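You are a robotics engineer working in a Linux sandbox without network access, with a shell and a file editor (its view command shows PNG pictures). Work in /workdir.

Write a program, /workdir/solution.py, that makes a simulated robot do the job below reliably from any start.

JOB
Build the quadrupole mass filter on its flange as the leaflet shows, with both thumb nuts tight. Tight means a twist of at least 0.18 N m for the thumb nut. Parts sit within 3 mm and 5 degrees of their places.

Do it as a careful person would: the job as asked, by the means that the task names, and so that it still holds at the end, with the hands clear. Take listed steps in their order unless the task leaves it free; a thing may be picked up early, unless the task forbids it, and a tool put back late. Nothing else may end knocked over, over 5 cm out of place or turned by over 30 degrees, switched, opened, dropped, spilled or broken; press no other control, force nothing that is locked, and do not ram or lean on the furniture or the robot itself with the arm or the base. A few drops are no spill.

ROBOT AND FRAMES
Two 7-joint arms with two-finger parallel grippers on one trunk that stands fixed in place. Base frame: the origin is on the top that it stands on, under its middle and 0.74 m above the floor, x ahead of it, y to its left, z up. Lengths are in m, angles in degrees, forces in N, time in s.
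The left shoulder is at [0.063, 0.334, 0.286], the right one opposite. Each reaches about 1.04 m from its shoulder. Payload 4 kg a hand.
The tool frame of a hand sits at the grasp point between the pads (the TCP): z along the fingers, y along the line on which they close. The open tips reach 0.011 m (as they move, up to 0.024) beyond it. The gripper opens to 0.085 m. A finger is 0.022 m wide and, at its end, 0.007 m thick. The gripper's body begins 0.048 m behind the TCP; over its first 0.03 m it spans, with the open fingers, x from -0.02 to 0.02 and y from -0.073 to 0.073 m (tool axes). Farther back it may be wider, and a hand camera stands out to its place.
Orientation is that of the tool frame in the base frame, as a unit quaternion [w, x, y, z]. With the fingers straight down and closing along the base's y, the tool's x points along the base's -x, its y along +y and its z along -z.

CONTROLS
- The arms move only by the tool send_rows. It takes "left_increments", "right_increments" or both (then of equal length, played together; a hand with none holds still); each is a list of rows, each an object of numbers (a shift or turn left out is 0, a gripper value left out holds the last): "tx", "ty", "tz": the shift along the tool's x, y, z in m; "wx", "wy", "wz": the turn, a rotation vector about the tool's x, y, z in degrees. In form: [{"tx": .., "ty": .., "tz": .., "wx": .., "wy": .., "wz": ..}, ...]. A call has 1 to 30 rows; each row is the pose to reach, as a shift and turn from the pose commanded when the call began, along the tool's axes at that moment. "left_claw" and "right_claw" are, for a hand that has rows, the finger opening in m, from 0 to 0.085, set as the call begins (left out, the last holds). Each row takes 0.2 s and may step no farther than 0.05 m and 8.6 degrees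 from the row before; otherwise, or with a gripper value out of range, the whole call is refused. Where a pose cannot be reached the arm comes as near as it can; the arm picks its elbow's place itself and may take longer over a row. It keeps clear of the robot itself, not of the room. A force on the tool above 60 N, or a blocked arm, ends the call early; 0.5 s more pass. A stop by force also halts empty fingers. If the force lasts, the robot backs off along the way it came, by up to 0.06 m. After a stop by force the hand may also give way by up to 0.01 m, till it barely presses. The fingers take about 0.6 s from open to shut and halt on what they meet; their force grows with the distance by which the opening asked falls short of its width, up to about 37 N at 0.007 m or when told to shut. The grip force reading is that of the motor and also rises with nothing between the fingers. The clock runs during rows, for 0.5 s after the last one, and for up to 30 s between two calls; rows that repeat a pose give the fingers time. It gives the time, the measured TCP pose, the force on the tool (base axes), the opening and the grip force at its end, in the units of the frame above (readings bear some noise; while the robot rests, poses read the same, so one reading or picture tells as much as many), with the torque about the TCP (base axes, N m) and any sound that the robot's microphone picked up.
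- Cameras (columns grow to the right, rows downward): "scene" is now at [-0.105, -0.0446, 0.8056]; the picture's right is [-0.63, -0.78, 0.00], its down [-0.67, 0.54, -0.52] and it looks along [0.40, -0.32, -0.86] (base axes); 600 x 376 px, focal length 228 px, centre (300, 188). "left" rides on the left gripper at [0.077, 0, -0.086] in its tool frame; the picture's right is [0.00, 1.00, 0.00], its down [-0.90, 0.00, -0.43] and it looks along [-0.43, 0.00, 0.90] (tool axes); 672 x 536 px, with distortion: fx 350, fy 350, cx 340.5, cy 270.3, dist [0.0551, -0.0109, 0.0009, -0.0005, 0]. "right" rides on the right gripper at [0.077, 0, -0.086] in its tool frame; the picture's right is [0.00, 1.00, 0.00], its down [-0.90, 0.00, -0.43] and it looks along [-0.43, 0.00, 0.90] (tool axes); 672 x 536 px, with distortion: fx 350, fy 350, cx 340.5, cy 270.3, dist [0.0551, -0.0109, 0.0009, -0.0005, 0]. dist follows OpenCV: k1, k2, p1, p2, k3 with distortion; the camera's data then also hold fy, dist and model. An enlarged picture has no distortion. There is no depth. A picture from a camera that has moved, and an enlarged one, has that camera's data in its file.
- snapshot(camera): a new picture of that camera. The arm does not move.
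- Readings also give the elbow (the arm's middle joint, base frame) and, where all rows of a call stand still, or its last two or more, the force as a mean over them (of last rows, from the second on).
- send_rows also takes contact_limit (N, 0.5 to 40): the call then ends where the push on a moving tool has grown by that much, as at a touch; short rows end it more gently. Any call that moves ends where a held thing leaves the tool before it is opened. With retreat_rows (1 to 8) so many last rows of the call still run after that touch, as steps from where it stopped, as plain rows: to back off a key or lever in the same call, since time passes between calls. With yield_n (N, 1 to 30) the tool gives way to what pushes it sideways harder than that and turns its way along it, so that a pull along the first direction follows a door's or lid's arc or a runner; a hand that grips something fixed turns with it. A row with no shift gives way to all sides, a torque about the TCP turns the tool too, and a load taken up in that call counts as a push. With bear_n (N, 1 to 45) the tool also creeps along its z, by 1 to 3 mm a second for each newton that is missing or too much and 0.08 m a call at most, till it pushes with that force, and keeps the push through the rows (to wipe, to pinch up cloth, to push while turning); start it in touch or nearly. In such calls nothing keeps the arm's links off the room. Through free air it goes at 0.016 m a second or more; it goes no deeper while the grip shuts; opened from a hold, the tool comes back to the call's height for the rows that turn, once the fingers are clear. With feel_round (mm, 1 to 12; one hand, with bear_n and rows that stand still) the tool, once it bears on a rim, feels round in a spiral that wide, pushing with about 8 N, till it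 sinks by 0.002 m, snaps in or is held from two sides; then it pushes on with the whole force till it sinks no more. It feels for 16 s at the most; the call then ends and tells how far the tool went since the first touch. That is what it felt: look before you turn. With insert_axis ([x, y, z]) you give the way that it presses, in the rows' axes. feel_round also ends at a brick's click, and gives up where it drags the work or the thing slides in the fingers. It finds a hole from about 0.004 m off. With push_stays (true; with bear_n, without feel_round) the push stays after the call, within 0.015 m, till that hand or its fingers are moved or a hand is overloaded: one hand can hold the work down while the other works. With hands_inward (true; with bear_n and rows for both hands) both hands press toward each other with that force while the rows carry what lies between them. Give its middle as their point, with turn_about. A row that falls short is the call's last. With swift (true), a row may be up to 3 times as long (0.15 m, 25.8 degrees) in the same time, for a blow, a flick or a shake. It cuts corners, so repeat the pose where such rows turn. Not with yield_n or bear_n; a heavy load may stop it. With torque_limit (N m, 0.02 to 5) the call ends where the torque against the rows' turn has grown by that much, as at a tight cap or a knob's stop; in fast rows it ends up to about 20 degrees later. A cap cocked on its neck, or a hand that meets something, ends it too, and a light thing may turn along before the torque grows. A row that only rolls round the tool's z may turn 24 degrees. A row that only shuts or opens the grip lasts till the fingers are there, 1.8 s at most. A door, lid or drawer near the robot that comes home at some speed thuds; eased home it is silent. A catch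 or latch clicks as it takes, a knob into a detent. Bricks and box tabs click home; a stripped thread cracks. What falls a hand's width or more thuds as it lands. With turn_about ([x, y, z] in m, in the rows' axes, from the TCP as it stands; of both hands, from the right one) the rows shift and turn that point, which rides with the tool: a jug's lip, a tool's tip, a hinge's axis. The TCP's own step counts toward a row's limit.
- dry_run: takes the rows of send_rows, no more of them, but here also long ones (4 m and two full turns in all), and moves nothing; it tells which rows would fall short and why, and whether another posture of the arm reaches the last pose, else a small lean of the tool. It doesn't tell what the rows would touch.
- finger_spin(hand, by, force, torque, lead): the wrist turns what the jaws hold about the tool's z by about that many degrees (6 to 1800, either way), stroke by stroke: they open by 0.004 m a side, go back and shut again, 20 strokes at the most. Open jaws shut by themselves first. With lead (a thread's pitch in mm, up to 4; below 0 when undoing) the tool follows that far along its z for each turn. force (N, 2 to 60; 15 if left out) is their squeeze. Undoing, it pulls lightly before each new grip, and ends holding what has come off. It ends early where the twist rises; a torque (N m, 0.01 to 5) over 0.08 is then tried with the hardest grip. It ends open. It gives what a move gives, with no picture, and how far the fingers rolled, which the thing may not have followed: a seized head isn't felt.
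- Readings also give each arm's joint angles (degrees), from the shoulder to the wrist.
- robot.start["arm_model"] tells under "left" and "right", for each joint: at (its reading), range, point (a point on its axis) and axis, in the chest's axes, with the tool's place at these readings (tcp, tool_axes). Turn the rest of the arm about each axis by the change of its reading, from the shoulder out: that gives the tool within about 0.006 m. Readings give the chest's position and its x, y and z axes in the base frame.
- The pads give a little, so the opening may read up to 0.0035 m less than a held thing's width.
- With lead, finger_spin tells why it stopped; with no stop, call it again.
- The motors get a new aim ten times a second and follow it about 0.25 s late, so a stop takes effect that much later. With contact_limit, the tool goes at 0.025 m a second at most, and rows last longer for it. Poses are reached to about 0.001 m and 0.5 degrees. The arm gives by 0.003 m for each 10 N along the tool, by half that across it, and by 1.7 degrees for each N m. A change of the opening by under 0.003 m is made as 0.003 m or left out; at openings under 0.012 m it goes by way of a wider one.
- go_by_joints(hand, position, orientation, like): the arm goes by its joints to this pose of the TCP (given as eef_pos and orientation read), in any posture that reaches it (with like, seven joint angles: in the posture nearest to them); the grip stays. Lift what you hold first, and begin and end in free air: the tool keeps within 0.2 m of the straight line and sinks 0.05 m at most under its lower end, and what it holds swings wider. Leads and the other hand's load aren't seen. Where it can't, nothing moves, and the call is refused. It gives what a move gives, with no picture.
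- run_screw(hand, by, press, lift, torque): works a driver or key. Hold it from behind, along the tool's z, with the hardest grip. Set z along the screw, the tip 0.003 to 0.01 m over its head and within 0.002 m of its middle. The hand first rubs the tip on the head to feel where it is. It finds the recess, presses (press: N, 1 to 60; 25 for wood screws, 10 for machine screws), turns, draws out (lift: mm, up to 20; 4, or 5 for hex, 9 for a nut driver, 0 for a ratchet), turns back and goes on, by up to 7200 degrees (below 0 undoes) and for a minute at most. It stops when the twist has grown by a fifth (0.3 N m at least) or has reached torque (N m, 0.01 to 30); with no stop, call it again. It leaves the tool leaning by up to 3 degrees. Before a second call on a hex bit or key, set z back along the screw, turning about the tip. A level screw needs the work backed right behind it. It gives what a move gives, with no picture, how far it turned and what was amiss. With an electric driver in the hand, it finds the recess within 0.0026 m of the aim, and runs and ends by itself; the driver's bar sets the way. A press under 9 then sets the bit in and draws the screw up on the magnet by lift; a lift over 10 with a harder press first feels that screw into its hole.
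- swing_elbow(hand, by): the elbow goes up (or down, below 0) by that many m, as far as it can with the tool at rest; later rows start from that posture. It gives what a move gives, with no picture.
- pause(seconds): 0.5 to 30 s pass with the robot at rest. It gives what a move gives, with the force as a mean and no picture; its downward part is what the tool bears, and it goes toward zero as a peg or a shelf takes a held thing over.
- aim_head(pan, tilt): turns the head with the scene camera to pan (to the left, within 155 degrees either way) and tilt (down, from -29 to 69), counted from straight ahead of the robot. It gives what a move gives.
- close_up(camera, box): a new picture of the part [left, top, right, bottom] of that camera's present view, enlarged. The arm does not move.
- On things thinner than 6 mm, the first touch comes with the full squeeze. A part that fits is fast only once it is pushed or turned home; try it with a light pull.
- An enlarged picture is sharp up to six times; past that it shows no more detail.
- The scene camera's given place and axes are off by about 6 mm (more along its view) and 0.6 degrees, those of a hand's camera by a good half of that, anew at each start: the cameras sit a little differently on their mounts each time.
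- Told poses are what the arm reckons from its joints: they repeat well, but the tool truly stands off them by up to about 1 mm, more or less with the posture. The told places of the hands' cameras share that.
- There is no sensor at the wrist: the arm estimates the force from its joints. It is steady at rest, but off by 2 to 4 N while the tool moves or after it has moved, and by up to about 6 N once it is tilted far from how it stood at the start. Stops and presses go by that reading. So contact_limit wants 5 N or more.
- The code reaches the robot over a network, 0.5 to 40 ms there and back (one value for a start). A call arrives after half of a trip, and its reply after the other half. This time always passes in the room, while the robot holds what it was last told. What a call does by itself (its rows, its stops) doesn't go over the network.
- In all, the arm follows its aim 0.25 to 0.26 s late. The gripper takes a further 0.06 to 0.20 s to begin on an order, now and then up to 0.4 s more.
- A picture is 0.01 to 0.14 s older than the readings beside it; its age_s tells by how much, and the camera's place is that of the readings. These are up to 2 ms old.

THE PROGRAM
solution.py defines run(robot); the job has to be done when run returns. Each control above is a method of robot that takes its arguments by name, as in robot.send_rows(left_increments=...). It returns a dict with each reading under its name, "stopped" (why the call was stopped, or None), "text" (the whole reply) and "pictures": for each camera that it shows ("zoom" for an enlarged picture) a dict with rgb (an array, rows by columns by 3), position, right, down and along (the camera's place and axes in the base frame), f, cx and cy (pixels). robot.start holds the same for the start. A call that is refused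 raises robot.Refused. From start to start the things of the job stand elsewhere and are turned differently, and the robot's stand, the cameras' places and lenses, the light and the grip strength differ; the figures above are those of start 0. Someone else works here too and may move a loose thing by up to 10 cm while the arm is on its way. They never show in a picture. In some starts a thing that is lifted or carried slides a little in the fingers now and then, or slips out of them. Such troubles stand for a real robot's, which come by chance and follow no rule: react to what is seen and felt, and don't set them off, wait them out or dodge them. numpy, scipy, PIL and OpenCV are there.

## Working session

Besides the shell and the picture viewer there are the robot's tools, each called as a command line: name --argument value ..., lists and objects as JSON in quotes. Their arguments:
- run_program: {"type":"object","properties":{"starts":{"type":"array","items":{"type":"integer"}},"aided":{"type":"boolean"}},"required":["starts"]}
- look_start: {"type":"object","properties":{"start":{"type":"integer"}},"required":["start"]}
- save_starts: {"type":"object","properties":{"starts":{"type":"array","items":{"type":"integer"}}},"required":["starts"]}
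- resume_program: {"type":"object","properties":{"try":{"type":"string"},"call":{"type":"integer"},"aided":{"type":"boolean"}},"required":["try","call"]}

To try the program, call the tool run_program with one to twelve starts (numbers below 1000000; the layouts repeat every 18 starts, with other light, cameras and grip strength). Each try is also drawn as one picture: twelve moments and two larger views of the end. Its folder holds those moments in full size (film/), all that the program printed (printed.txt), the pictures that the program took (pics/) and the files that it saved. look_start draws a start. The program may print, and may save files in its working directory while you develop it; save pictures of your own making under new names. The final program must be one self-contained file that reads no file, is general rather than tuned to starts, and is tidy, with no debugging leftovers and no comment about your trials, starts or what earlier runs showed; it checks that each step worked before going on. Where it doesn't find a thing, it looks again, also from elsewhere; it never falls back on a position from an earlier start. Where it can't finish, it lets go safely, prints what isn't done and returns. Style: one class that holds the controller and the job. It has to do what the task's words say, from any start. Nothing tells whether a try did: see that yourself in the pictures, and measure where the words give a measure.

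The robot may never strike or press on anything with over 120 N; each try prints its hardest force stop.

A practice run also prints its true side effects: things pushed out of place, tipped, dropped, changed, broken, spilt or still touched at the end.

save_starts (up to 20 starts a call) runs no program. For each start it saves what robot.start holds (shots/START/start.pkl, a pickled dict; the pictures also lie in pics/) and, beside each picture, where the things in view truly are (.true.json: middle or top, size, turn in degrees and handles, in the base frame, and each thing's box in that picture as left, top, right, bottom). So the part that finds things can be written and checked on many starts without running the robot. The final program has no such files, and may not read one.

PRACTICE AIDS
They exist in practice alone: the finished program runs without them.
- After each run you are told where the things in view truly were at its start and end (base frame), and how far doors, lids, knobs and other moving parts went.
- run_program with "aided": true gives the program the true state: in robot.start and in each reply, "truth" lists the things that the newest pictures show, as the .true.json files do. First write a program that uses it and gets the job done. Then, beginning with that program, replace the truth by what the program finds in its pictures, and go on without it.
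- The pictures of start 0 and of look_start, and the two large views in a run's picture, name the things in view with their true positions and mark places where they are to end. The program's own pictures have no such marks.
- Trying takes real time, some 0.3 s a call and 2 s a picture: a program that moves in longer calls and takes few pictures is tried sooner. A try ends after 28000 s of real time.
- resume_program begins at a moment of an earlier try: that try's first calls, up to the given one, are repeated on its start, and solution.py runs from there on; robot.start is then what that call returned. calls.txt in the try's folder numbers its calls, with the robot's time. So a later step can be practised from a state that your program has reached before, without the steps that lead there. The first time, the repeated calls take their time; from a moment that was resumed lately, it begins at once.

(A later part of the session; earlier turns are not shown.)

```bash
cd /workdir && grep -n 'DONE exit' runs/036_start44/dev.txt; grep -v 'in_reach\|measure_fl' runs/036_start44/dev.txt | awk '$1+0>=760' | cut -c1-260 | head -90
```

```text
166: 538.4 #427 install DONE exit lens (4.0s)
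 761.8 #536 examine pic142 [ 150.4 -223.9   40.4] ->  (2.1s)
 767.2 #539 survey pic143 at [220.  20.   0.] boards ['p', 'l']:  TRUE [ 574 -240   16] t0 [ 691 -242   16] t0 (1.4s)
 770.4 #542 survey pic144 at [  60. -150.    0.] boards ['p', 'l']: nut [56 25 14] t118 s0.53; nut [  5 -25  30] t114 s0.45 TRUE [ 574 -240   16] t0 [ 691 -242   16] t0 (6.9s)
 778.8 #545 survey pic145 at [56.2 25.3 14.8] boards ['p', 'l']: nut [72 11 13] t84 s0.57; nut [ 57 -28  13] t82 s0.57 TRUE [ 574 -240   16] t0 [ 691 -242   16] t0 (10.4s)
 792.0 #548 examine pic146 [ 57.4 -28.3  13.7] ->  (2.4s)
 796.2 #551 examine pic147 [72.2 11.4 13.5] ->  (2.1s)
 799.6 #561 RAISE in park Refused('it found no way there; nothing moved')
 814.1 #577 survey pic148 at [ 649.6 -188.7   -0.1] boards ['p', 'l']: nut [ 690 -243   13] t1 s0.76; nut [ 572 -241   13] t1 s0.71 TRUE [ 574 -240   16] t0 [ 691 -242   16] t0 (7.8s)
 826.1 #580 examine pic149 [ 572.6 -242.    13.9] -> [ 572.3 -240.9   16.1] az62 t3.0 s0.64 ERR [-1.7 -0.9  0.1] tt0 (0.4s)
 827.8 #583 examine pic150 [ 690.3 -244.    13.9] -> [ 690.4 -244.2   13.9] az110 t3.4 s0.65 ERR [-0.6 -2.2 -2.1] tt0 (0.4s)
 837.9 #588 survey pic151 at [ 649.7 -189.4   -0.6] boards ['p', 'l']: nut [ 572 -240   16] t3 s0.64; nut [ 690 -244   13] t3 s0.65 TRUE [ 574 -240   16] t0 [ 691 -242   16] t0 (9.2s)
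 852.9 #592 approach right nut [ 572.1 -241.2    8.6] y-0.0 t3.0 lean 0 hold [0. 0. 5.] open 37 pic152 sup 0.11 0.11 0.11 ERR [-1.7 -0.9  0.1] tt0 (0.5s)
 858.5 #596 RAISE in take RuntimeError('the fingers did not shut on the nut')
 863.1 #600 survey pic153 at [ 690.5 -244.6    6.4] boards ['p', 'l']: nut [ 690 -240   15] t0 s0.42 TRUE [ 646 -228   16] t0 [ 691 -242   16] t0 (9.4s)
 876.8 #603 examine pic154 [ 690.5 -240.8   15.4] ->  (0.4s)
 881.4 #606 survey pic155 at [ 649.5 -189.1   -0.1] boards ['p', 'l']:  TRUE [ 646 -228   16] t0 [ 691 -242   16] t0 (9.9s)
 892.9 #609 survey pic156 at [ 700. -320.    0.] boards ['p', 'l']: nut [ 690 -240   15] t0 s0.45 TRUE [ 646 -228   16] t0 [ 691 -242   16] t0 (10.0s)
 904.2 #612 survey pic157 at [ 690.7 -240.2   15.3] boards ['p', 'l']: nut [ 690 -240   15] t0 s0.45 TRUE [ 646 -228   16] t0 [ 691 -242   16] t0 (9.6s)
 917.9 #615 examine pic158 [ 690.7 -240.2   15.3] ->  (0.4s)
 922.7 #618 survey pic159 at [ 700. -150.    0.] boards ['p', 'l']: nut [ 690 -241   14] t0 s0.50 TRUE [ 646 -228   16] t0 [ 691 -242   16] t0 (7.1s)
 930.8 #621 survey pic160 at [ 690.6 -241.3   15. ] boards ['p', 'l']: nut [ 690 -241   14] t0 s0.50 TRUE [ 646 -228   16] t0 [ 691 -242   16] t0 (9.8s)
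 944.8 #624 examine pic161 [ 690.6 -241.3   15. ] ->  (0.4s)
 949.4 #627 survey pic162 at [ 540. -320.    0.] boards ['p', 'l']:  TRUE [ 646 -228   16] t0 [ 691 -242   16] t0 (10.2s)
 961.8 #630 survey pic163 at [ 540. -150.    0.] boards ['p', 'l']: nut [ 645 -227   14] t0 s0.65 TRUE [ 646 -228   16] t0 [ 691 -242   16] t0 (7.3s)
 971.2 #633 survey pic164 at [ 645.7 -227.    14.7] boards ['p', 'l']: nut [ 645 -226   15] t0 s0.48; nut [ 690 -240   15] t0 s0.47 TRUE [ 646 -228   16] t0 [ 691 -242   16] t0 (9.1s)
 984.3 #636 examine pic165 [ 690.6 -241.    15.5] ->  (0.4s)
 985.8 #639 examine pic166 [ 645.6 -226.7   15.5] ->  (0.4s)
 990.5 #642 survey pic167 at [ 860. -320.    0.] boards ['p', 'l']:  TRUE [ 646 -228   16] t0 [ 691 -242   16] t0 (1.3s)
 994.1 #645 survey pic168 at [ 860. -150.    0.] boards ['p', 'l']:  TRUE [ 646 -228   16] t0 [ 691 -242   16] t0 (1.8s)
 997.6 #648 survey pic169 at [700.  20.   0.] boards ['p', 'l']:  TRUE [ 646 -228   16] t0 [ 691 -242   16] t0 (8.6s)
1007.5 #651 survey pic170 at [540.  20.   0.] boards ['p', 'l']:  TRUE [ 646 -228   16] t0 [ 691 -242   16] t0 (5.1s)
1015.2 #654 survey pic171 at [860.  20.   0.] boards ['p', 'l']:  TRUE [ 646 -228   16] t0 [ 691 -242   16] t0 (1.2s)
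1020.4 #657 survey pic172 at [ 380. -320.    0.] boards ['p', 'l']: nut [ 393 -223   50] t69 s0.56; nut [ 369 -222   47] t68 s0.55 TRUE [ 646 -228   16] t0 [ 691 -242   16] t0 (6.5s)
1028.2 #660 survey pic173 at [ 393.9 -223.9   50.1] boards ['p', 'l']: nut [ 393 -223   50] t69 s0.56; nut [ 369 -222   47] t68 s0.55 TRUE [ 646 -228   16] t0 [ 691 -242   16] t0 (1.9s)
1034.1 #663 examine pic174 [ 369.7 -222.8   47.2] ->  (2.0s)
1037.0 #666 examine pic175 [ 393.9 -223.9   50.1] ->  (1.9s)
1043.0 #669 survey pic176 at [ 380. -150.    0.] boards ['p', 'l']:  TRUE [ 646 -228   16] t0 [ 691 -242   16] t0 (4.9s)
1049.7 #672 survey pic177 at [380.  20.   0.] boards ['p', 'l']: nut [355 -20  33] t83 s0.44; nut [335  72  12] t90 s0.44 TRUE [ 646 -228   16] t0 [ 691 -242   16] t0 (9.3s)
1064.6 #680 examine pic178 [335.   72.4  12.8] ->  (2.2s)
1069.0 #683 examine pic179 [356.  -20.8  33.2] ->  (2.0s)
1074.6 #686 survey pic180 at [ 220. -320.    0.] boards ['p', 'l']:  TRUE [ 646 -228   16] t0 [ 691 -242   16] t0 (2.4s)
1079.1 #689 survey pic181 at [ 220. -150.    0.] boards ['p', 'l']: nut [353 -14  12] t90 s0.45; nut [308  -9  30] t114 s0.44 TRUE [ 646 -228   16] t0 [ 691 -242   16] t0 (9.5s)
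1090.8 #692 survey pic182 at [353.5 -15.   12.8] boards ['p', 'l']: nut [308  -9  30] t114 s0.44; nut [341  77  13] t95 s0.52 TRUE [ 646 -228   16] t0 [ 691 -242   16] t0 (9.3s)
1104.3 #697 examine pic183 [341.1  77.6  13.4] ->  (2.4s)
1108.7 #702 examine pic184 [308.3  -9.2  30.3] ->  (2.2s)
1115.4 #705 survey pic185 at [220.  20.   0.] boards ['p', 'l']:  TRUE [ 646 -228   16] t0 [ 691 -242   16] t0 (1.4s)
1119.3 #714 survey pic186 at [  60. -320.    0.] boards ['p', 'l']:  TRUE [ 646 -228   16] t0 [ 691 -242   16] t0 (3.1s)
1123.6 #717 survey pic187 at [  60. -150.    0.] boards ['p', 'l']: nut [70 17 18] t85 s0.58; nut [  6 -31  34] t100 s0.53 TRUE [ 646 -228   16] t0 [ 691 -242   16] t0 (8.5s)
1133.5 #720 survey pic188 at [70.9 17.6 18.6] boards ['p', 'l']: nut [67  7 34] t87 s0.63; nut [-35  19  13] t85 s0.57 TRUE [ 646 -228   16] t0 [ 691 -242   16] t0 (9.5s)
1149.8 #735 examine pic189 [-35.5  19.1  13.4] ->  (2.3s)
1163.8 #749 examine pic190 [67.4  7.3 35. ] ->  (2.2s)
1163.8 #749 RAISE in locate RuntimeError('no nut is to be seen')
1171.0 #753 survey pic191 at [ 690.5 -244.6    6.4] boards ['p', 'l']: nut [ 689 -243   14] t0 s0.81; nut [ 644 -228   14] t0 s0.72 TRUE [ 646 -228   16] t0 [ 691 -242   16] t0 (9.4s)
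1182.8 #756 examine pic192 [ 644.5 -228.8   14.7] -> [ 644.4 -228.3   16.7] az-129 t2.7 s0.62 ERR [-1.6 -0.3  0.7] tt0 (0.2s)
1184.1 #759 examine pic193 [ 689.7 -243.1   14.7] -> [ 689.4 -242.6   16.8] az-152 t2.9 s0.64 ERR [-1.6 -0.6  0.8] tt0 (0.2s)
1186.0 #762 survey pic194 at [ 649.5 -188.7    0. ] boards ['p', 'l']: nut [ 689 -243   14] t0 s0.78; nut [ 644 -228   14] t0 s0.71 TRUE [ 646 -228   16] t0 [ 691 -242   16] t0 (3.7s)
1191.3 #765 examine pic195 [ 644.  -228.8   14.5] -> [ 644.1 -228.3   16.8] az-144 t3.0 s0.66 ERR [-1.9 -0.3  0.8] tt0 (0.2s)
1192.6 #768 examine pic196 [ 689.4 -243.1   14.5] -> [ 689.1 -242.6   16.8] az-132 t2.9 s0.65 ERR [-1.9 -0.6  0.8] tt0 (0.2s)
1194.4 #771 survey pic197 at [ 700. -320.    0.] boards ['p', 'l']: nut [ 644 -228   14] t0 s0.72; nut [ 689 -242   14] t0 s0.69 TRUE [ 646 -228   16] t0 [ 691 -242   16] t0 (4.1s)
1200.6 #774 survey pic198 at [ 644.1 -228.1   14.5] boards ['p', 'l']: nut [ 689 -243   14] t1 s0.80; nut [ 644 -228   14] t0 s0.77 TRUE [ 646 -228   16] t0 [ 691 -242   16] t0 (4.7s)
1206.8 #777 examine pic199 [ 644.3 -228.6   14.7] -> [ 643.9 -228.2   17. ] az-166 t2.8 s0.68 ERR [-2.1 -0.2  1. ] tt0 (0.2s)
1209.1 #780 examine pic200 [ 689.5 -243.1   14.7] -> [ 689.6 -243.3   14.7] az114 t3.1 s0.65 ERR [-1.4 -1.3 -1.3] tt0 (0.2s)
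1218.4 #785 approach right nut [ 644.3 -228.1    9.5] y-0.0 t2.8 lean 0 hold [0. 0. 5.] open 37 pic201 sup 0.16 0.16 0.16 ERR [-2.1 -0.2  1. ] tt0 (0.2s)
1222.7 #788 take w 24.4 (0.0s)
1229.7 #796 check_grip pic204 sup 0.10 0.11 0.18 0.19 0.22 0.20 in flange [-33.    0.5 162.9] y-150.0 t2.5 ERR [-0.   0.7  0.6] tt3 (1.7s)
1232.4 #800 check_grip pic206 sup 0.14 0.18 0.10 0.11 0.23 0.24 in flange [-33.8   0.1 163.2] y-150.0 t0.5 ERR [-0.   1.2  1. ] tt1 (1.7s)
1237.6 #804 check_grip pic208 sup 0.16 0.16 0.13 0.10 0.19 0.17 in flange [-33.7  -0.1 147.5] y-150.1 t0.6 ERR [-0.1  1.   1.3] tt1 (1.7s)
1237.6 #804 enter spin -150 release 140.3 (5.2s)
1240.4 #805 play MISS right stopped in row 3 (right hand): the force on the to off [0.2 0.5 3.3] F [-0.2, -1.9, 1.1] J [20.3, 10.4, -5.9, 123.5, 1.0, 43.4, 3.3] (0.0s)
1240.4 #805 let_go at 143.6 F [-0.2, -1.9, 1.1]
1245.4 #811 inspect nut [-33.7  -0.1 143.3] y-0.0 t0.0 pic210 sup 0.54 0.59 0.59 0.53 0.26 0.26 ERR [-0.1  0.2  1. ] tt0 (0.7s)
1252.5 #815 spin None [0.3456, -0.1899, 0.17] [0.18, 0.08, 0.02]
1304.6 #816 spin None [0.3457, -0.1897, 0.1686] [0.1, 0.08, -0.28]
1364.9 #817 spin None [0.3456, -0.1899, 0.1672] [0.51, 0.29, -0.1]
1425.0 #818 spin the twist at the wrist rose to the torque asked for [0.3455, -0.1898, 0.1671] [0.17, 0.26, -0.09]
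1440.0 #820 run_down DONE nut (0.2s)
1448.1 #832 inspect nut [-33.4   0.7 138.3] y0.0 t0.0 pic216 sup 0.51 0.42 0.25 0.22 0.19 0.15 ERR [0.5 0.6 2.2] tt0 (2.1s)
1448.1 #832 install DONE nut (400.1s)
1451.8 #835 survey pic217 at [ 689.8 -243.6    7.2] boards ['p', 'l']: nut [ 689 -243   14] t3 s0.65 TRUE [ 345 -190  144] t0 [ 691 -242   16] t0 (8.1s)
1463.7 #838 approach right nut [ 689.8 -243.6    7.2] y0.0 t3.1 lean 0 hold [0. 0. 5.] open 37 pic218 sup 0.18 0.18 0.18 ERR [-1.4 -1.3 -1.3] tt0 (0.4s)
1468.7 #841 take w 24.8 (0.0s)
1475.8 #849 check_grip pic221 sup 0.08 0.12 0.15 0.15 0.19 0.20 in flange [ 32.9  -0.7 164.5] y-165.0 t2.9 ERR [0.1 0.4 0.4] tt3 (1.8s)
1481.0 #853 check_grip pic223 sup 0.11 0.11 0.11 0.10 0.18 0.17 in flange [ 34.3  -0.2 147.7] y-165.0 t0.6 ERR [ 0.2 -0.1  0.6] tt1 (1.8s)
1481.0 #853 enter spin -165 release 140.3 (3.6s)
1484.1 #854 play MISS right stopped in row 3 (right hand): the force on the to off [ 0.3 -0.4  3. ] F [1.9, -2.1, -0.7] J [51.4, 19.5, 38.6, 115.2, -17.1, 47.0, 12.0] (0.0s)
1484.1 #854 let_go at 143.3 F [1.9, -2.1, -0.7]
1488.7 #860 inspect nut [ 34.2  -0.1 143.4] y0.0 t0.0 pic225 sup 0.31 0.40 0.39 0.32 0.24 0.21 ERR [0.2 1.  1.1] tt0 (0.6s)
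1495.5 #864 spin None [0.4129, -0.1897, 0.1713] [0.18, 0.12, -0.14]
1545.0 #865 spin None [0.4129, -0.1896, 0.1705] [0.29, 0.13, -0.14]
1605.3 #866 spin None [0.4133, -0.1896, 0.1693] [0.31, 0.07, -0.05]
```

```bash
cd /workdir && grep -v 'in_reach\|measure_fl' runs/036_start53/dev.txt | awk '$1+0>=590' | cut -c1-260 | head -100
```

```text
 590.7 #466 approach right nut [ 588.4 -254.1    7.6] y-0.0 t0.5 lean 0 hold [0. 0. 5.] open 37 pic112 sup 0.83 ERR [-0.6 -0.1 -0.9] tt0 (0.3s)
 594.8 #469 take w 25.2 (0.0s)
 601.6 #476 check_grip pic114 sup 0.77 0.82 0.82 in flange [-34.4   0.5 163.7] y-150.1 t1.1 ERR [-0.5 -0.3  0.7] tt1 (0.3s)
 605.1 #479 check_grip pic115 sup 0.82 0.83 in flange [-33.7   0.1 147.1] y-150.0 t0.2 ERR [0.2 0.1 1.1] tt0 (0.2s)
 605.1 #479 enter spin -150 release 140.3 (0.5s)
 606.6 #480 play MISS right stopped in row 3 (right hand): the force on the to off [ 0.2 -0.   3. ] F [-0.7, 0.6, 2.3] J [19.9, 12.0, -6.2, 121.7, 0.9, 45.5, 3.3] (0.0s)
 606.6 #480 let_go at 143.3 F [-0.7, 0.6, 2.3]
 611.3 #486 inspect nut [-34.9   1.2 141. ] y0.0 t0.0 pic117 sup 0.72 ERR [-1.   1.3 -1. ] tt0 (0.3s)
 618.1 #490 spin None [0.3459, -0.1902, 0.1675] [0.0, -0.19, 0.16]
 669.6 #491 spin None [0.3461, -0.1896, 0.1651] [-0.09, 0.0, 0.13]
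 729.7 #492 spin None [0.3458, -0.1902, 0.1628] [-0.15, -0.06, 0.13]
 791.9 #494 run_down DONE nut (0.1s)
 794.0 #498 inspect nut [-33.9   0.  137.4] y-0.0 t0.0 pic119 sup 0.77 ERR [-0.1  0.3  1.5] tt0 (0.3s)
 794.0 #498 install DONE nut (3.4s)
 796.9 #501 survey pic120 at [ 637.9 -208.9   -0.4] boards ['p', 'l']: nut [ 651 -244   16] t0 s0.68 TRUE [ 346 -190  144] t0 [ 652 -244   16] t0 (1.3s)
 800.3 #504 approach right nut [ 651.6 -243.9    8.6] y-0.0 t0.2 lean 0 hold [0. 0. 5.] open 37 pic121 sup 0.79 ERR [-0.4  0.1  0.1] tt0 (0.3s)
 804.2 #507 take w 24.4 (0.0s)
 806.4 #510 SOUND ['heard: thud']
 809.2 #510 let_go at 180.9 F [0.0, 0.3, 1.7]
 810.3 #511 RAISE in play RuntimeError('the nut slipped out of the fingers')
 819.5 #524 inspect nut None pic127 sup 0.24 0.21 0.22 0.16 0.12 0.18  (2.3s)
 823.1 #527 survey pic128 at [ 463.3 -201.3  188.9] boards ['p', 'l']: nut [ 494 -122    7] t179 s0.76 TRUE [ 346 -190  144] t0 [ 494 -122    8] t180 (10.2s)
 834.5 #530 survey pic129 at [ 494.7 -122.6    7.6] boards ['p', 'l']: nut [ 494 -122    7] t180 s0.74 TRUE [ 346 -190  144] t0 [ 494 -122    8] t180 (4.4s)
 841.8 #533 examine pic130 [ 494.2 -122.1    7.5] -> [ 494.3 -122.1    7.8] az10 t178.6 s0.62 ERR [ 0.3 -0.1 -0.2] tt180 (0.3s)
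 857.0 #536 approach DETOUR right nut [ 493.7 -122.    15.2] y-0.0 t178.9 lean -156 hold [ 0. -0. 10.] open 37 pic131 sup 0.63 0.63 0.63 ERR [-0.2  0.1 -0.3] tt180 (13.8s)
 861.2 #539 take w 24.4 (0.0s)
 863.4 #541 check_grip pic132 sup 0.54 0.59 0.60 in flange [115.1  69.   52.7] y-164.9 t178.2 ERR [ 1.1 -0.3  1.6] tt180 (0.3s)
 872.6 #545 play MISS right stopped in row 9 (right hand): the force on the to off [-0.2  0.   3.5] F [-0.6, 3.3, 3.3] J [-63.7, 70.7, -27.3, 119.5, -65.3, 39.3, 175.8] (0.0s)
 872.6 #545 let_go at 13.9 F [-0.6, 3.3, 3.3]
 874.6 #547 set_down {'spacer': array([ 470.8, -310.9,    7.3]), 'nut': array([ 469.4, -310. ,   14.4])} (0.4s)
 886.6 #560 inspect nut None pic138 sup 0.24 0.13 0.10 0.15 0.16 0.14  (2.1s)
 889.8 #563 survey pic139 at [ 469.4 -310.    14.4] boards ['p', 'l']: nut [ 404 -213   30] t75 s0.62 TRUE [ 346 -190  144] t0 [ 466 -308   12] t90 (7.9s)
 899.0 #566 survey pic140 at [ 404.5 -213.7   30.5] boards ['p', 'l']: nut [ 465 -308   12] t90 s0.69 TRUE [ 346 -190  144] t0 [ 466 -308   12] t90 (7.5s)
 909.9 #569 examine pic141 [ 465.7 -308.1   12.8] -> [ 465.7 -307.9   13. ] az59 t88.6 s0.66 ERR [-0.3  0.1  1. ] tt90 (2.2s)
 915.2 #572 survey pic142 at [ 637.1 -208.8    0.6] boards ['p', 'l']: nut [ 464 -302   14] t106 s0.50 TRUE [ 346 -190  144] t0 [ 466 -308   12] t90 (3.8s)
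 920.7 #575 survey pic143 at [ 464.9 -302.6   14.4] boards ['p', 'l']: nut [ 434 -199   28] t90 s0.44 TRUE [ 346 -190  144] t0 [ 466 -308   12] t90 (9.2s)
 932.7 #578 examine pic144 [ 434.1 -199.9   29. ] ->  (2.1s)
 937.2 #581 survey pic145 at [ 540. -320.    0.] boards ['p', 'l']: nut [ 466 -307   12] t89 s0.80 TRUE [ 346 -190  144] t0 [ 466 -308   12] t90 (7.4s)
 945.8 #584 survey pic146 at [ 466.  -307.7   12.9] boards ['p', 'l']: nut [ 435 -209   49] t87 s0.51 TRUE [ 346 -190  144] t0 [ 466 -308   12] t90 (5.9s)
 954.4 #587 examine pic147 [ 435.2 -209.1   49.4] ->  (1.8s)
 959.2 #590 survey pic148 at [ 380. -320.    0.] boards ['p', 'l']: nut [ 465 -308   12] t90 s0.56 TRUE [ 346 -190  144] t0 [ 466 -308   12] t90 (7.6s)
 968.1 #593 survey pic149 at [ 465.9 -308.2   12.8] boards ['p', 'l']: nut [ 437 -201   29] t90 s0.48 TRUE [ 346 -190  144] t0 [ 466 -308   12] t90 (6.3s)
 977.1 #596 examine pic150 [ 438.  -201.1   29. ] ->  (2.2s)
 982.4 #599 survey pic151 at [ 540. -150.    0.] boards ['p', 'l']:  TRUE [ 346 -190  144] t0 [ 466 -308   12] t90 (5.2s)
 989.1 #602 survey pic152 at [ 380. -150.    0.] boards ['p', 'l']: nut [245 -62  35] t107 s0.50 TRUE [ 346 -190  144] t0 [ 466 -308   12] t90 (7.8s)
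 998.4 #605 survey pic153 at [245.4 -62.5  35.5] boards ['p', 'l']: nut [222 -58  37] t86 s0.49 TRUE [ 346 -190  144] t0 [ 466 -308   12] t90 (5.4s)
1006.8 #608 examine pic154 [222.5 -58.5  37.6] ->  (2.2s)
1012.8 #611 survey pic155 at [ 700. -320.    0.] boards ['p', 'l']:  TRUE [ 346 -190  144] t0 [ 466 -308   12] t90 (1.4s)
1018.9 #614 survey pic156 at [ 220. -320.    0.] boards ['p', 'l']:  TRUE [ 346 -190  144] t0 [ 466 -308   12] t90 (1.4s)
1023.5 #617 survey pic157 at [ 700. -150.    0.] boards ['p', 'l']:  TRUE [ 346 -190  144] t0 [ 466 -308   12] t90 (1.3s)
1027.4 #620 survey pic158 at [ 220. -150.    0.] boards ['p', 'l']: nut [222 -53  14] t109 s0.60 TRUE [ 346 -190  144] t0 [ 466 -308   12] t90 (6.1s)
1034.8 #623 survey pic159 at [222.8 -53.9  14.6] boards ['p', 'l']: nut [241 -55  23] t94 s0.51 TRUE [ 346 -190  144] t0 [ 466 -308   12] t90 (3.3s)
1041.3 #626 examine pic160 [241.7 -56.   23.8] ->  (2.2s)
1046.1 #629 survey pic161 at [540.  20.   0.] boards ['p', 'l']: nut [411 -29  14] t56 s0.38 TRUE [ 346 -190  144] t0 [ 466 -308   12] t90 (2.2s)
1049.8 #632 survey pic162 at [411.  -29.6  14.8] boards ['p', 'l']: nut [306 -40  33] t74 s0.50 TRUE [ 346 -190  144] t0 [ 466 -308   12] t90 (6.8s)
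1059.3 #635 examine pic163 [306.  -40.   33.1] ->  (2.1s)
1064.3 #638 survey pic164 at [380.  20.   0.] boards ['p', 'l']: nut [406   0  20] t79 s0.58 TRUE [ 346 -190  144] t0 [ 466 -308   12] t90 (3.6s)
1070.8 #641 examine pic165 [406.3  -0.3  20.5] ->  (2.1s)
1075.9 #644 survey pic166 at [ 860. -320.    0.] boards ['p', 'l']:  TRUE [ 346 -190  144] t0 [ 466 -308   12] t90 (1.3s)
1079.5 #647 survey pic167 at [700.  20.   0.] boards ['p', 'l']:  TRUE [ 346 -190  144] t0 [ 466 -308   12] t90 (1.1s)
1089.3 #661 survey pic168 at [  60. -320.    0.] boards ['p', 'l']:  TRUE [ 346 -190  144] t0 [ 466 -308   12] t90 (1.5s)
1092.8 #664 survey pic169 at [220.  20.   0.] boards ['p', 'l']: nut [304 -29  32] t107 s0.54 TRUE [ 346 -190  144] t0 [ 466 -308   12] t90 (2.3s)
1096.4 #667 survey pic170 at [304.7 -29.3  32.5] boards ['p', 'l']: nut [300 -25  12] t90 s0.58 TRUE [ 346 -190  144] t0 [ 466 -308   12] t90 (4.3s)
1103.8 #670 examine pic171 [300.8 -25.5  12.9] ->  (2.1s)
1110.2 #673 survey pic172 at [ 860. -150.    0.] boards ['p', 'l']:  TRUE [ 346 -190  144] t0 [ 466 -308   12] t90 (1.3s)
1115.4 #676 survey pic173 at [  60. -150.    0.] boards ['p', 'l']: nut [57 -4 32] t71 s0.70 TRUE [ 346 -190  144] t0 [ 466 -308   12] t90 (9.4s)
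1131.0 #690 survey pic174 at [57.9 -4.6 32.8] boards ['p', 'l']: nut [-78  -1  14] t107 s0.67 TRUE [ 346 -190  144] t0 [ 466 -308   12] t90 (9.3s)
1144.8 #698 examine pic175 [-78.3  -1.   14.4] ->  (2.3s)
1148.0 #703 play MISS left  off [  0.3   0.7 -59.1] F [-0.6, -0.6, -0.6] J [-20.4, -32.8, -124.8, 99.0, -13.3, 72.1, 12.4] (0.0s)
1159.5 #708 survey pic176 at [860.  20.   0.] boards ['p', 'l']:  TRUE [ 346 -190  144] t0 [ 466 -308   12] t90 (1.5s)
1159.5 #708 RAISE in locate RuntimeError('no nut is to be seen')
1172.9 #722 inspect nut None pic182 sup 0.19 0.19 0.16 0.16 0.09 0.12  (2.2s)
1177.9 #725 survey pic183 at [ 469.4 -310.    14.4] boards ['p', 'l']: nut [ 434 -211   50] t88 s0.38 TRUE [ 346 -190  144] t0 [ 466 -308   12] t90 (6.0s)
1185.3 #728 survey pic184 at [ 434.9 -211.6   50.7] boards ['p', 'l']: nut [283 -65  31] t65 s0.42 TRUE [ 346 -190  144] t0 [ 466 -308   12] t90 (7.4s)
1198.0 #732 examine pic185 [283.4 -65.9  31.2] ->  (2.2s)
1205.4 #736 survey pic186 at [ 636.9 -209.5   -0.2] boards ['p', 'l']:  TRUE [ 346 -190  144] t0 [ 466 -308   12] t90 (1.4s)
1208.3 #739 survey pic187 at [ 540. -320.    0.] boards ['p', 'l']: nut [ 443 -196   13] t93 s0.43 TRUE [ 346 -190  144] t0 [ 466 -308   12] t90 (7.6s)
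1217.4 #742 survey pic188 at [ 443.6 -197.    13.2] boards ['p', 'l']: nut [274 -55  14] t111 s0.45 TRUE [ 346 -190  144] t0 [ 466 -308   12] t90 (6.5s)
1229.2 #746 examine pic189 [274.6 -55.3  14.6] ->  (2.1s)
1237.1 #750 survey pic190 at [ 380. -320.    0.] boards ['p', 'l']: nut [ 466 -308   12] t90 s0.58 TRUE [ 346 -190  144] t0 [ 466 -308   12] t90 (8.7s)
1246.9 #753 survey pic191 at [ 466.3 -308.3   12.8] boards ['p', 'l']: nut [ 465 -307   19] t83 s0.69 TRUE [ 346 -190  144] t0 [ 466 -308   12] t90 (8.3s)
1259.4 #756 examine pic192 [ 466.  -307.1   19.3] -> [ 466.1 -307.7   13. ] az60 t88.5 s0.56 ERR [0.1 0.3 1. ] tt90 (1.2s)
1263.6 #759 approach right nut [ 462.6 -314.1   12.8] y-120.0 t88.5 lean 48 hold [0. 0. 5.] open 37 pic193 sup 0.57 0.57 0.57 ERR [0.4 0.4 1. ] tt90 (0.3s)
1267.9 #762 take w 25.2 (0.0s)
1281.1 #770 check_grip pic195 sup 0.72 0.82 0.83 in flange [ 33.6  -0.6 162.5] y150.2 t2.4 ERR [ 0.3 -0.5  1.6] tt2 (0.1s)
1284.6 #773 check_grip pic196 sup 0.80 0.81 in flange [ 34.    0.1 146.7] y150.2 t0.5 ERR [0.5 0.3 0.7] tt1 (0.1s)
1284.6 #773 enter spin 150 release 142.3 (0.3s)
1285.9 #774 play MISS right stopped in row 3 (right hand): the force on the to off [0.7 0.1 1.1] F [-1.2, 1.3, 1.8] J [100.1, 35.3, 50.0, 134.3, 55.8, 29.7, -138.6] (0.0s)
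1285.9 #774 let_go at 143.5 F [-1.2, 1.3, 1.8]
1290.7 #780 inspect nut [ 34.2   0.5 141.9] y-0.0 t0.0 pic198 sup 0.51 0.71 ERR [-0.2  0.8 -0.2] tt0 (0.2s)
1297.2 #784 spin None [0.4136, -0.1899, 0.1696] [-0.08, -0.09, 0.1]
1347.3 #785 spin None [0.4138, -0.1897, 0.1669] [0.03, -0.09, 0.14]
1407.4 #786 spin None [0.4138, -0.1904, 0.1641] [0.02, -0.23, 0.04]
1469.5 #788 run_down DONE nut (0.1s)
1472.0 #792 inspect nut [ 34.2   0.2 136.9] y0.0 t0.0 pic200 sup 0.74 ERR [ 0.3 -0.   0.8] tt0 (0.3s)
1472.0 #792 install DONE nut (243.8s)
1473.2 #796 inspect nut [-34.    0.1 136.8] y-0.0 t0.0 pic202 sup 0.90 ERR [-0.1  0.4  0.8] tt0 (0.2s)
1496.7 #817 wring True 0.11/23.9 0.09/23.9 0.14/23.9 0.14/23.9 0.24/23.9 0.13/23.9 0.20/23.9 0.13/23.9 0.19/24.4 0.33/24.4 0.32/24.4 0.21/24.4 0.36/24.4 0.13/24.4 0.25/24.4 0.28/24.7 (0.1s)
1496.7 #817 tighten DONE nut (0.3s)
1499.2 #821 inspect nut [ 34.4  -0.8 138.3] y0.0 t0.0 pic204 sup 0.61 0.72 ERR [ 0.2 -0.8  2.3] tt0 (0.3s)
```

```bash
cd /workdir && grep -v 'in_reach\|measure_fl' runs/036_start44/dev.txt | awk '$1+0>=520 && $1+0<=765' | cut -c1-230 | head -50; tail -12 runs/036_start44/dev.txt | cut -c1-330; cat dev/v.py; cat dev/off.py
```

```text
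 522.9 #416 check_grip pic106 sup 0.76 0.77 in flange [ -0.2   0.3 147. ] y-180.0 t0.2 ERR [-1.5 -0.  -1.5] tt1 (0.2s)
 522.9 #416 enter spin 180 release 135.0 (0.6s)
 526.4 #418 play MISS left stopped in row 7 (left hand): the force on the too off [ 0.  -0.2  4.5] F [-0.6, 1.9, 0.6] J [49.6, 49.8, -21.1, 61.2, 18.1, 71.5, -69.2] (0.0s)
 531.3 #420 play MISS left stopped in row 4 (left hand): the force on the too off [0.  0.7 4.6] F [-1.6, 1.4, 0.9] J [49.7, 49.7, -20.9, 61.4, 18.0, 71.3, -69.2] (0.0s)
 531.3 #421 check_grip pic107 sup 0.74 0.75 0.75 in flange [  0.2   0.4 133.9] y-180.0 t1.0 ERR [-2.1 -1.  -1.5] tt0 (0.3s)
 531.3 #421 let_go at 134.5 F [-1.6, 1.4, 0.9]
 538.4 #427 inspect exit lens [  1.    0.9 133.5] y-0.4 t1.2 pic109 sup 0.50 0.35 0.24 0.39 0.39 0.25 ERR [-1.3 -0.2 -1.9] tt0 (0.9s)
 538.4 #427 install DONE exit lens (4.0s)
 542.5 #430 survey pic110 at [ 649.6 -189.2    0.2] boards ['p', 'l']: nut [ 572 -240   14] t0 s0.79; nut [ 689 -243   14] t0 s0.75 TRUE [ 574 -240   16] t0 [ 691 -242   16] t0 (1.4s)
 553.0 #438 RAISE in approach RuntimeError('the nut is not where it was seen')
 557.4 #442 survey pic113 at [ 648.3 -190.8   -0.8] boards ['p', 'l']: nut [ 573 -239   15] t0 s0.45 TRUE [ 574 -240   16] t0 [ 691 -242   16] t0 (1.3s)
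 561.5 #445 RAISE in approach RuntimeError('the nut is not where it was seen')
 565.5 #449 survey pic115 at [ 649.6 -188.7   -0.1] boards ['p', 'l']:  TRUE [ 574 -240   16] t0 [ 691 -242   16] t0 (1.1s)
 567.9 #452 survey pic116 at [ 700. -150.    0.] boards ['p', 'l']:  TRUE [ 574 -240   16] t0 [ 691 -242   16] t0 (9.4s)
 579.0 #455 survey pic117 at [ 540. -150.    0.] boards ['p', 'l']: nut [ 690 -241   14] t0 s0.45 TRUE [ 574 -240   16] t0 [ 691 -242   16] t0 (7.0s)
 587.5 #458 survey pic118 at [ 691.  -241.5   14.9] boards ['p', 'l']: nut [ 690 -240   14] t0 s0.51; nut [ 686 -153   40] t72 s0.62 TRUE [ 574 -240   16] t0 [ 691 -242   16] t0 (9.3s)
 599.6 #461 examine pic119 [ 686.5 -153.1   40.7] ->  (2.0s)
 604.0 #464 examine pic120 [ 690.7 -240.8   14.9] ->  (0.4s)
 607.1 #467 survey pic121 at [ 700. -320.    0.] boards ['p', 'l']: nut [ 690 -240   14] t0 s0.45 TRUE [ 574 -240   16] t0 [ 691 -242   16] t0 (10.6s)
 619.0 #470 survey pic122 at [ 690.6 -240.2   14.9] boards ['p', 'l']: nut [ 610 -152   40] t72 s0.52; nut [ 710 -152   40] t70 s0.51 TRUE [ 574 -240   16] t0 [ 691 -242   16] t0 (9.5s)
 631.2 #473 examine pic123 [ 710.5 -152.5   40.8] ->  (1.8s)
 634.5 #476 examine pic124 [ 610.  -152.8   40.7] ->  (2.0s)
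 639.5 #479 survey pic125 at [ 540. -320.    0.] boards ['p', 'l']: nut [ 554 -250   41] t94 s0.40; nut [ 574 -239   37] t50 s0.37 TRUE [ 574 -240   16] t0 [ 691 -242   16] t0 (5.6s)
 646.2 #482 survey pic126 at [ 554.4 -250.6   41.6] boards ['p', 'l']: nut [ 574 -239   37] t50 s0.37; nut [ 436 -190   31] t101 s0.46 TRUE [ 574 -240   16] t0 [ 691 -242   16] t0 (5.5s)
 654.5 #485 examine pic127 [ 436.2 -190.7   31.9] ->  (1.1s)
 657.2 #488 examine pic128 [ 574.  -239.3   37. ] ->  (2.1s)
 662.6 #491 survey pic129 at [ 860. -150.    0.] boards ['p', 'l']:  TRUE [ 574 -240   16] t0 [ 691 -242   16] t0 (2.3s)
 666.6 #494 survey pic130 at [700.  20.   0.] boards ['p', 'l']:  TRUE [ 574 -240   16] t0 [ 691 -242   16] t0 (9.3s)
 677.4 #497 survey pic131 at [540.  20.   0.] boards ['p', 'l']:  TRUE [ 574 -240   16] t0 [ 691 -242   16] t0 (6.8s)
 686.9 #500 survey pic132 at [ 860. -320.    0.] boards ['p', 'l']:  TRUE [ 574 -240   16] t0 [ 691 -242   16] t0 (1.4s)
 691.1 #503 survey pic133 at [ 380. -150.    0.] boards ['p', 'l']:  TRUE [ 574 -240   16] t0 [ 691 -242   16] t0 (10.7s)
 704.5 #506 survey pic134 at [860.  20.   0.] boards ['p', 'l']:  TRUE [ 574 -240   16] t0 [ 691 -242   16] t0 (1.2s)
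 708.8 #509 survey pic135 at [ 380. -320.    0.] boards ['p', 'l']: nut [ 389 -224   49] t71 s0.63 TRUE [ 574 -240   16] t0 [ 691 -242   16] t0 (4.8s)
 715.0 #512 survey pic136 at [ 389.9 -224.4   49.8] boards ['p', 'l']: nut [ 389 -224   49] t71 s0.63 TRUE [ 574 -240   16] t0 [ 691 -242   16] t0 (5.1s)
 723.0 #515 examine pic137 [ 389.9 -224.4   49.8] ->  (2.1s)
 728.7 #518 survey pic138 at [380.  20.   0.] boards ['p', 'l']:  TRUE [ 574 -240   16] t0 [ 691 -242   16] t0 (9.4s)
 740.0 #521 survey pic139 at [ 220. -150.    0.] boards ['p', 'l']:  TRUE [ 574 -240   16] t0 [ 691 -242   16] t0 (3.7s)
 746.0 #527 survey pic140 at [ 220. -320.    0.] boards ['p', 'l']: nut [ 150 -223   40] t67 s0.62 TRUE [ 574 -240   16] t0 [ 691 -242   16] t0 (8.4s)
 756.5 #533 survey pic141 at [ 150.4 -223.9   40.4] boards ['p', 'l']: nut [ 150 -223   40] t67 s0.62 TRUE [ 574 -240   16] t0 [ 691 -242   16] t0 (2.6s)
 761.8 #536 examine pic142 [ 150.4 -223.9   40.4] ->  (2.1s)
1689.7 #876 measure_flange True [ 379.4 -189.6    0.3] y0.6 t0.0 pic228 sup 0.81 (0.1s)
1689.7 #877 inspect nut [ 34.2   0.  137.4] y0.0 t0.0 pic229 sup 0.41 0.38 0.25 0.21 0.17 0.16 ERR [-0.3  0.7  1.2] tt0 (1.5s)
1689.7 #877 install DONE nut (14.8s)
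1693.4 #880 measure_flange True [ 379.3 -189.2    0.2] y0.6 t0.0 pic230 sup 0.79 (0.2s)
1693.4 #881 inspect nut [-33.4  -0.8 138.3] y-0.0 t0.0 pic231 sup 0.64 0.60 0.23 0.19 0.17 0.13 ERR [-0.   0.7  2.1] tt0 (0.7s)
1713.1 #897 wring True 0.03/25.2 0.05/25.2 0.10/25.2 0.17/25.2 0.25/25.2 -0.02/24.8 0.12/24.4 0.17/24.4 0.12/24.4 0.17/24.8 0.17/25.2 (0.1s)
1713.1 #897 tighten DONE nut (0.8s)
1716.2 #900 measure_flange True [ 379.3 -189.3    0.3] y0.6 t0.0 pic232 sup 0.77 (0.2s)
1716.2 #901 inspect nut [ 34.3  -1.1 138.9] y-0.0 t0.0 pic233 sup 0.39 0.33 0.21 0.20 0.12 0.12 ERR [-0.4 -0.   2.7] tt0 (0.7s)
1729.9 #911 wring True 0.01/24.1 -0.14/24.1 0.26/24.4 0.38/24.4 0.53/24.4 (0.0s)
1729.9 #911 tighten DONE nut (0.7s)
1734.5 #913 END cpu 502
exec(open('/workdir/dev/off.py').read())
ims=[]
for a in sys.argv[3:]:
    r,ns=a.split(':'); P=pics(r)
    for n in ns.split(','):
        im=shown(P[int(n)],r.split('start')[1]+':'+n,sys.argv[1][0]!='-'); ims.append(im)
        print(r,n,' '.join('%.2f'%f[1] for f in P[int(n)]['fits'][-8:]))
sheet(ims,abs(int(sys.argv[1])),int(sys.argv[2]))
import pickle,time,sys,os
os.chdir('/workdir')
import glob
src=''.join(open(f).read() for f in sorted(glob.glob('dev/p[0-9]_*.py')))
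exec(compile(src,'src','exec'))
B=object.__new__(Builder); B.leaflet=NOTHING; B.dice=np.random.default_rng(0)
np.set_printoptions(precision=2,suppress=True,linewidth=200)
def load(r): return pickle.load(open(f'runs/{r}/log.pkl','rb'))
def draw(pic,items,scale=1):
    im=np.ascontiguousarray(cv2.resize(pic.rgb,None,fx=scale,fy=scale,interpolation=cv2.INTER_CUBIC)[...,::-1])
    for e,T in items:
        P,_=B.visible_edges(e,T,pic.pose[:3,3])
        for u in (B.project(pic,P)+0.5)*scale-0.5: cv2.circle(im,tuple((u*16).astype(int).tolist()),16,(0,0,255),-1,cv2.LINE_AA,4)
    return im
def sheet(ims,cols,w,name='view/a.png'):
    h=int(w*max(i.shape[0]/i.shape[1] for i in ims)); out=np.zeros((h*((len(ims)+cols-1)//cols),w*cols,3),np.uint8)
    for k,i in enumerate(ims):
        j=cv2.resize(i,(w,int(i.shape[0]*w/i.shape[1])),interpolation=cv2.INTER_AREA); out[k//cols*h:k//cols*h+j.shape[0],k%cols*w:k%cols*w+w]=j
    cv2.imwrite(name,out)
def desc(T): return '%s yaw %.1f tilt %.1f'%(T[:3,3]*1e3,azimuth(T[:3,0]),angle(T[:3,2],UP))
FL=np.vstack([EDGES['flange'],EDGES['studs']])
def calib(log,hand,x,verbose=True):
    sight=[]; ims=[]
    for e in log:
        if e[0]!='F' or e[1]!=hand: continue
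        pic=B.prepared(e[3]); c=B.search([pic],EDGES['flange'],np.eye(4),.016,np.array([x,-.19]),.1,.001,range(-22,23,3),1)
        f=B.fit(pic,FL,c[0],(1.5,1.5,4),(.7,.7,1.5)); f=B.fit(pic,FL,f.pose,(1.5,1.5,4),(.7,.7,1.5)); sight.append((pic.pose,inv(pic.pose)@f.pose)); ims.append(draw(pic,[(FL,f.pose)]))
        if verbose: print('%.2f'%f.support,end=' ')
    m,F,err=B.solve_mount(sight,frame((x,-.19,0)))
    if verbose: print(hand,m[:3,3]*1e3,Rotation.from_matrix(m[:3,:3]).as_rotvec(degrees=True),desc(F),'err %.1f'%err)
    return m,F,ims
def profile(items,fn,vals,reach=0.00015):
    """support of an edge group fn(v) for each value v over (pic,pose) items"""
    out=[]
    for v in vals:
        e=fn(*v) if isinstance(v,tuple) else fn(v); sc=[]
        for pic,T in items:
            s=B.edge_offsets(pic,np.vstack([e,e]),T,reach)
            if s is not None: sc.append(np.mean(s.merit*np.exp(-.5*(s.offset/max(0.0001,.5*s.pixel))**2)))
        out.append(np.mean(sc) if sc else 0)
    return np.array(out)
def peaks(name,items,fn,*ranges,n=3):
    vals=list(product(*ranges)); sc=profile(items,fn,vals).reshape([len(r) for r in ranges])
    from scipy.ndimage import maximum_filter
    idx=np.argwhere(sc==maximum_filter(sc,3)); idx=sorted(map(tuple,idx),key=lambda i:-sc[i])[:n]
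    print(name,[([round(float(r[j]),2) for r,j in zip(ranges,i)],round(float(sc[i]),2)) for i in idx])
A=np.arange
NAME={'entrance lens':'entrance lens','white pole collar':'white collar','pink pole collar':'pink collar','exit lens':'exit lens','pole rod':'rod','long sleeve':'sleeve','short spacer':'spacer','thumb nut':'nut'}
HT={'entrance lens':3,'white collar':16,'pink collar':12,'exit lens':3,'rod':100,'sleeve':64,'spacer':15,'nut':15}
def truths(s):
    import json; d={}
    for f in glob.glob(f'shots/{s%18}/pics/*.true.json'):
        for t in json.load(open(f))['things']:
            if t['name'] in NAME: d[NAME[t['name']],tuple(t['centre'])]=t
    return d
def pics(r):
    r=glob.glob(f'runs/{r}*')[0]; return pickle.load(open(r+'/pics.pkl','rb'))
def reload(p):
    rgb=cv2.imdecode(p['jpg'],1)[...,::-1].copy(); a=p['pose']
    pic=B.prepared(dict(rgb=rgb,right=a[:3,0],down=a[:3,1],along=a[:3,2],position=a[:3,3],f=p['f'],cx=p['centre'][0]+.5,cy=p['centre'][1]+.5))
    pic.margin=cv2.distanceTransform(cv2.imdecode(p['margin'],0),cv2.DIST_L2,3)
    st=p['state']; B.flange,B.boards,B.seated,B.astray,B.held,B.loose,B.mounts=st['flange'],dict(st['boards']),STEPS[:st['seated']],dict(st['astray']),st['held'],st['loose'],st['mounts']
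    B.leaflet=st.get('leaflet',NOTHING); B.lenses={h:SimpleNamespace(**l) for h,l in st['lenses'].items()}
    return pic
def shown(p,n,dots=True):
    im=cv2.imdecode(p['jpg'],1); f=p['fits']
    if dots:
        for k,(uv,s,_) in enumerate(f):
            if len(f)>4 and s<0.42: continue
            for u in uv.astype(float): cv2.circle(im,tuple((u*16).astype(int).tolist()),14,(0,0,255) if s>.5 else (0,200,0),-1,cv2.LINE_AA,4)
    cv2.putText(im,str(n),(5,25),0,.9,(255,0,255),2); return im
```

```bash
cd /workdir && python3 dev/v.py -4 480 036_start44:110,111,112,113,114,115,152,151,203,204,209,210 
```

```text
036_start44 110 0.84 0.49 0.49 0.79 0.75 0.31 0.74 0.26
036_start44 111 0.40
036_start44 112 0.48
036_start44 113 0.65 0.39 0.28 0.36 0.45 0.16 0.19 0.19
036_start44 114 0.42
036_start44 115 0.47 0.24 0.29 0.38 0.30 0.31
036_start44 152 0.11
036_start44 151 0.14 0.16 0.20 0.12 0.16 0.10 0.13 0.18
036_start44 203 0.26 0.51 0.50
036_start44 204 0.20 0.21 0.10 0.11 0.18 0.19 0.22 0.20
036_start44 209 0.65
036_start44 210 0.43 0.54 0.59 0.59 0.53 0.26 0.26
```

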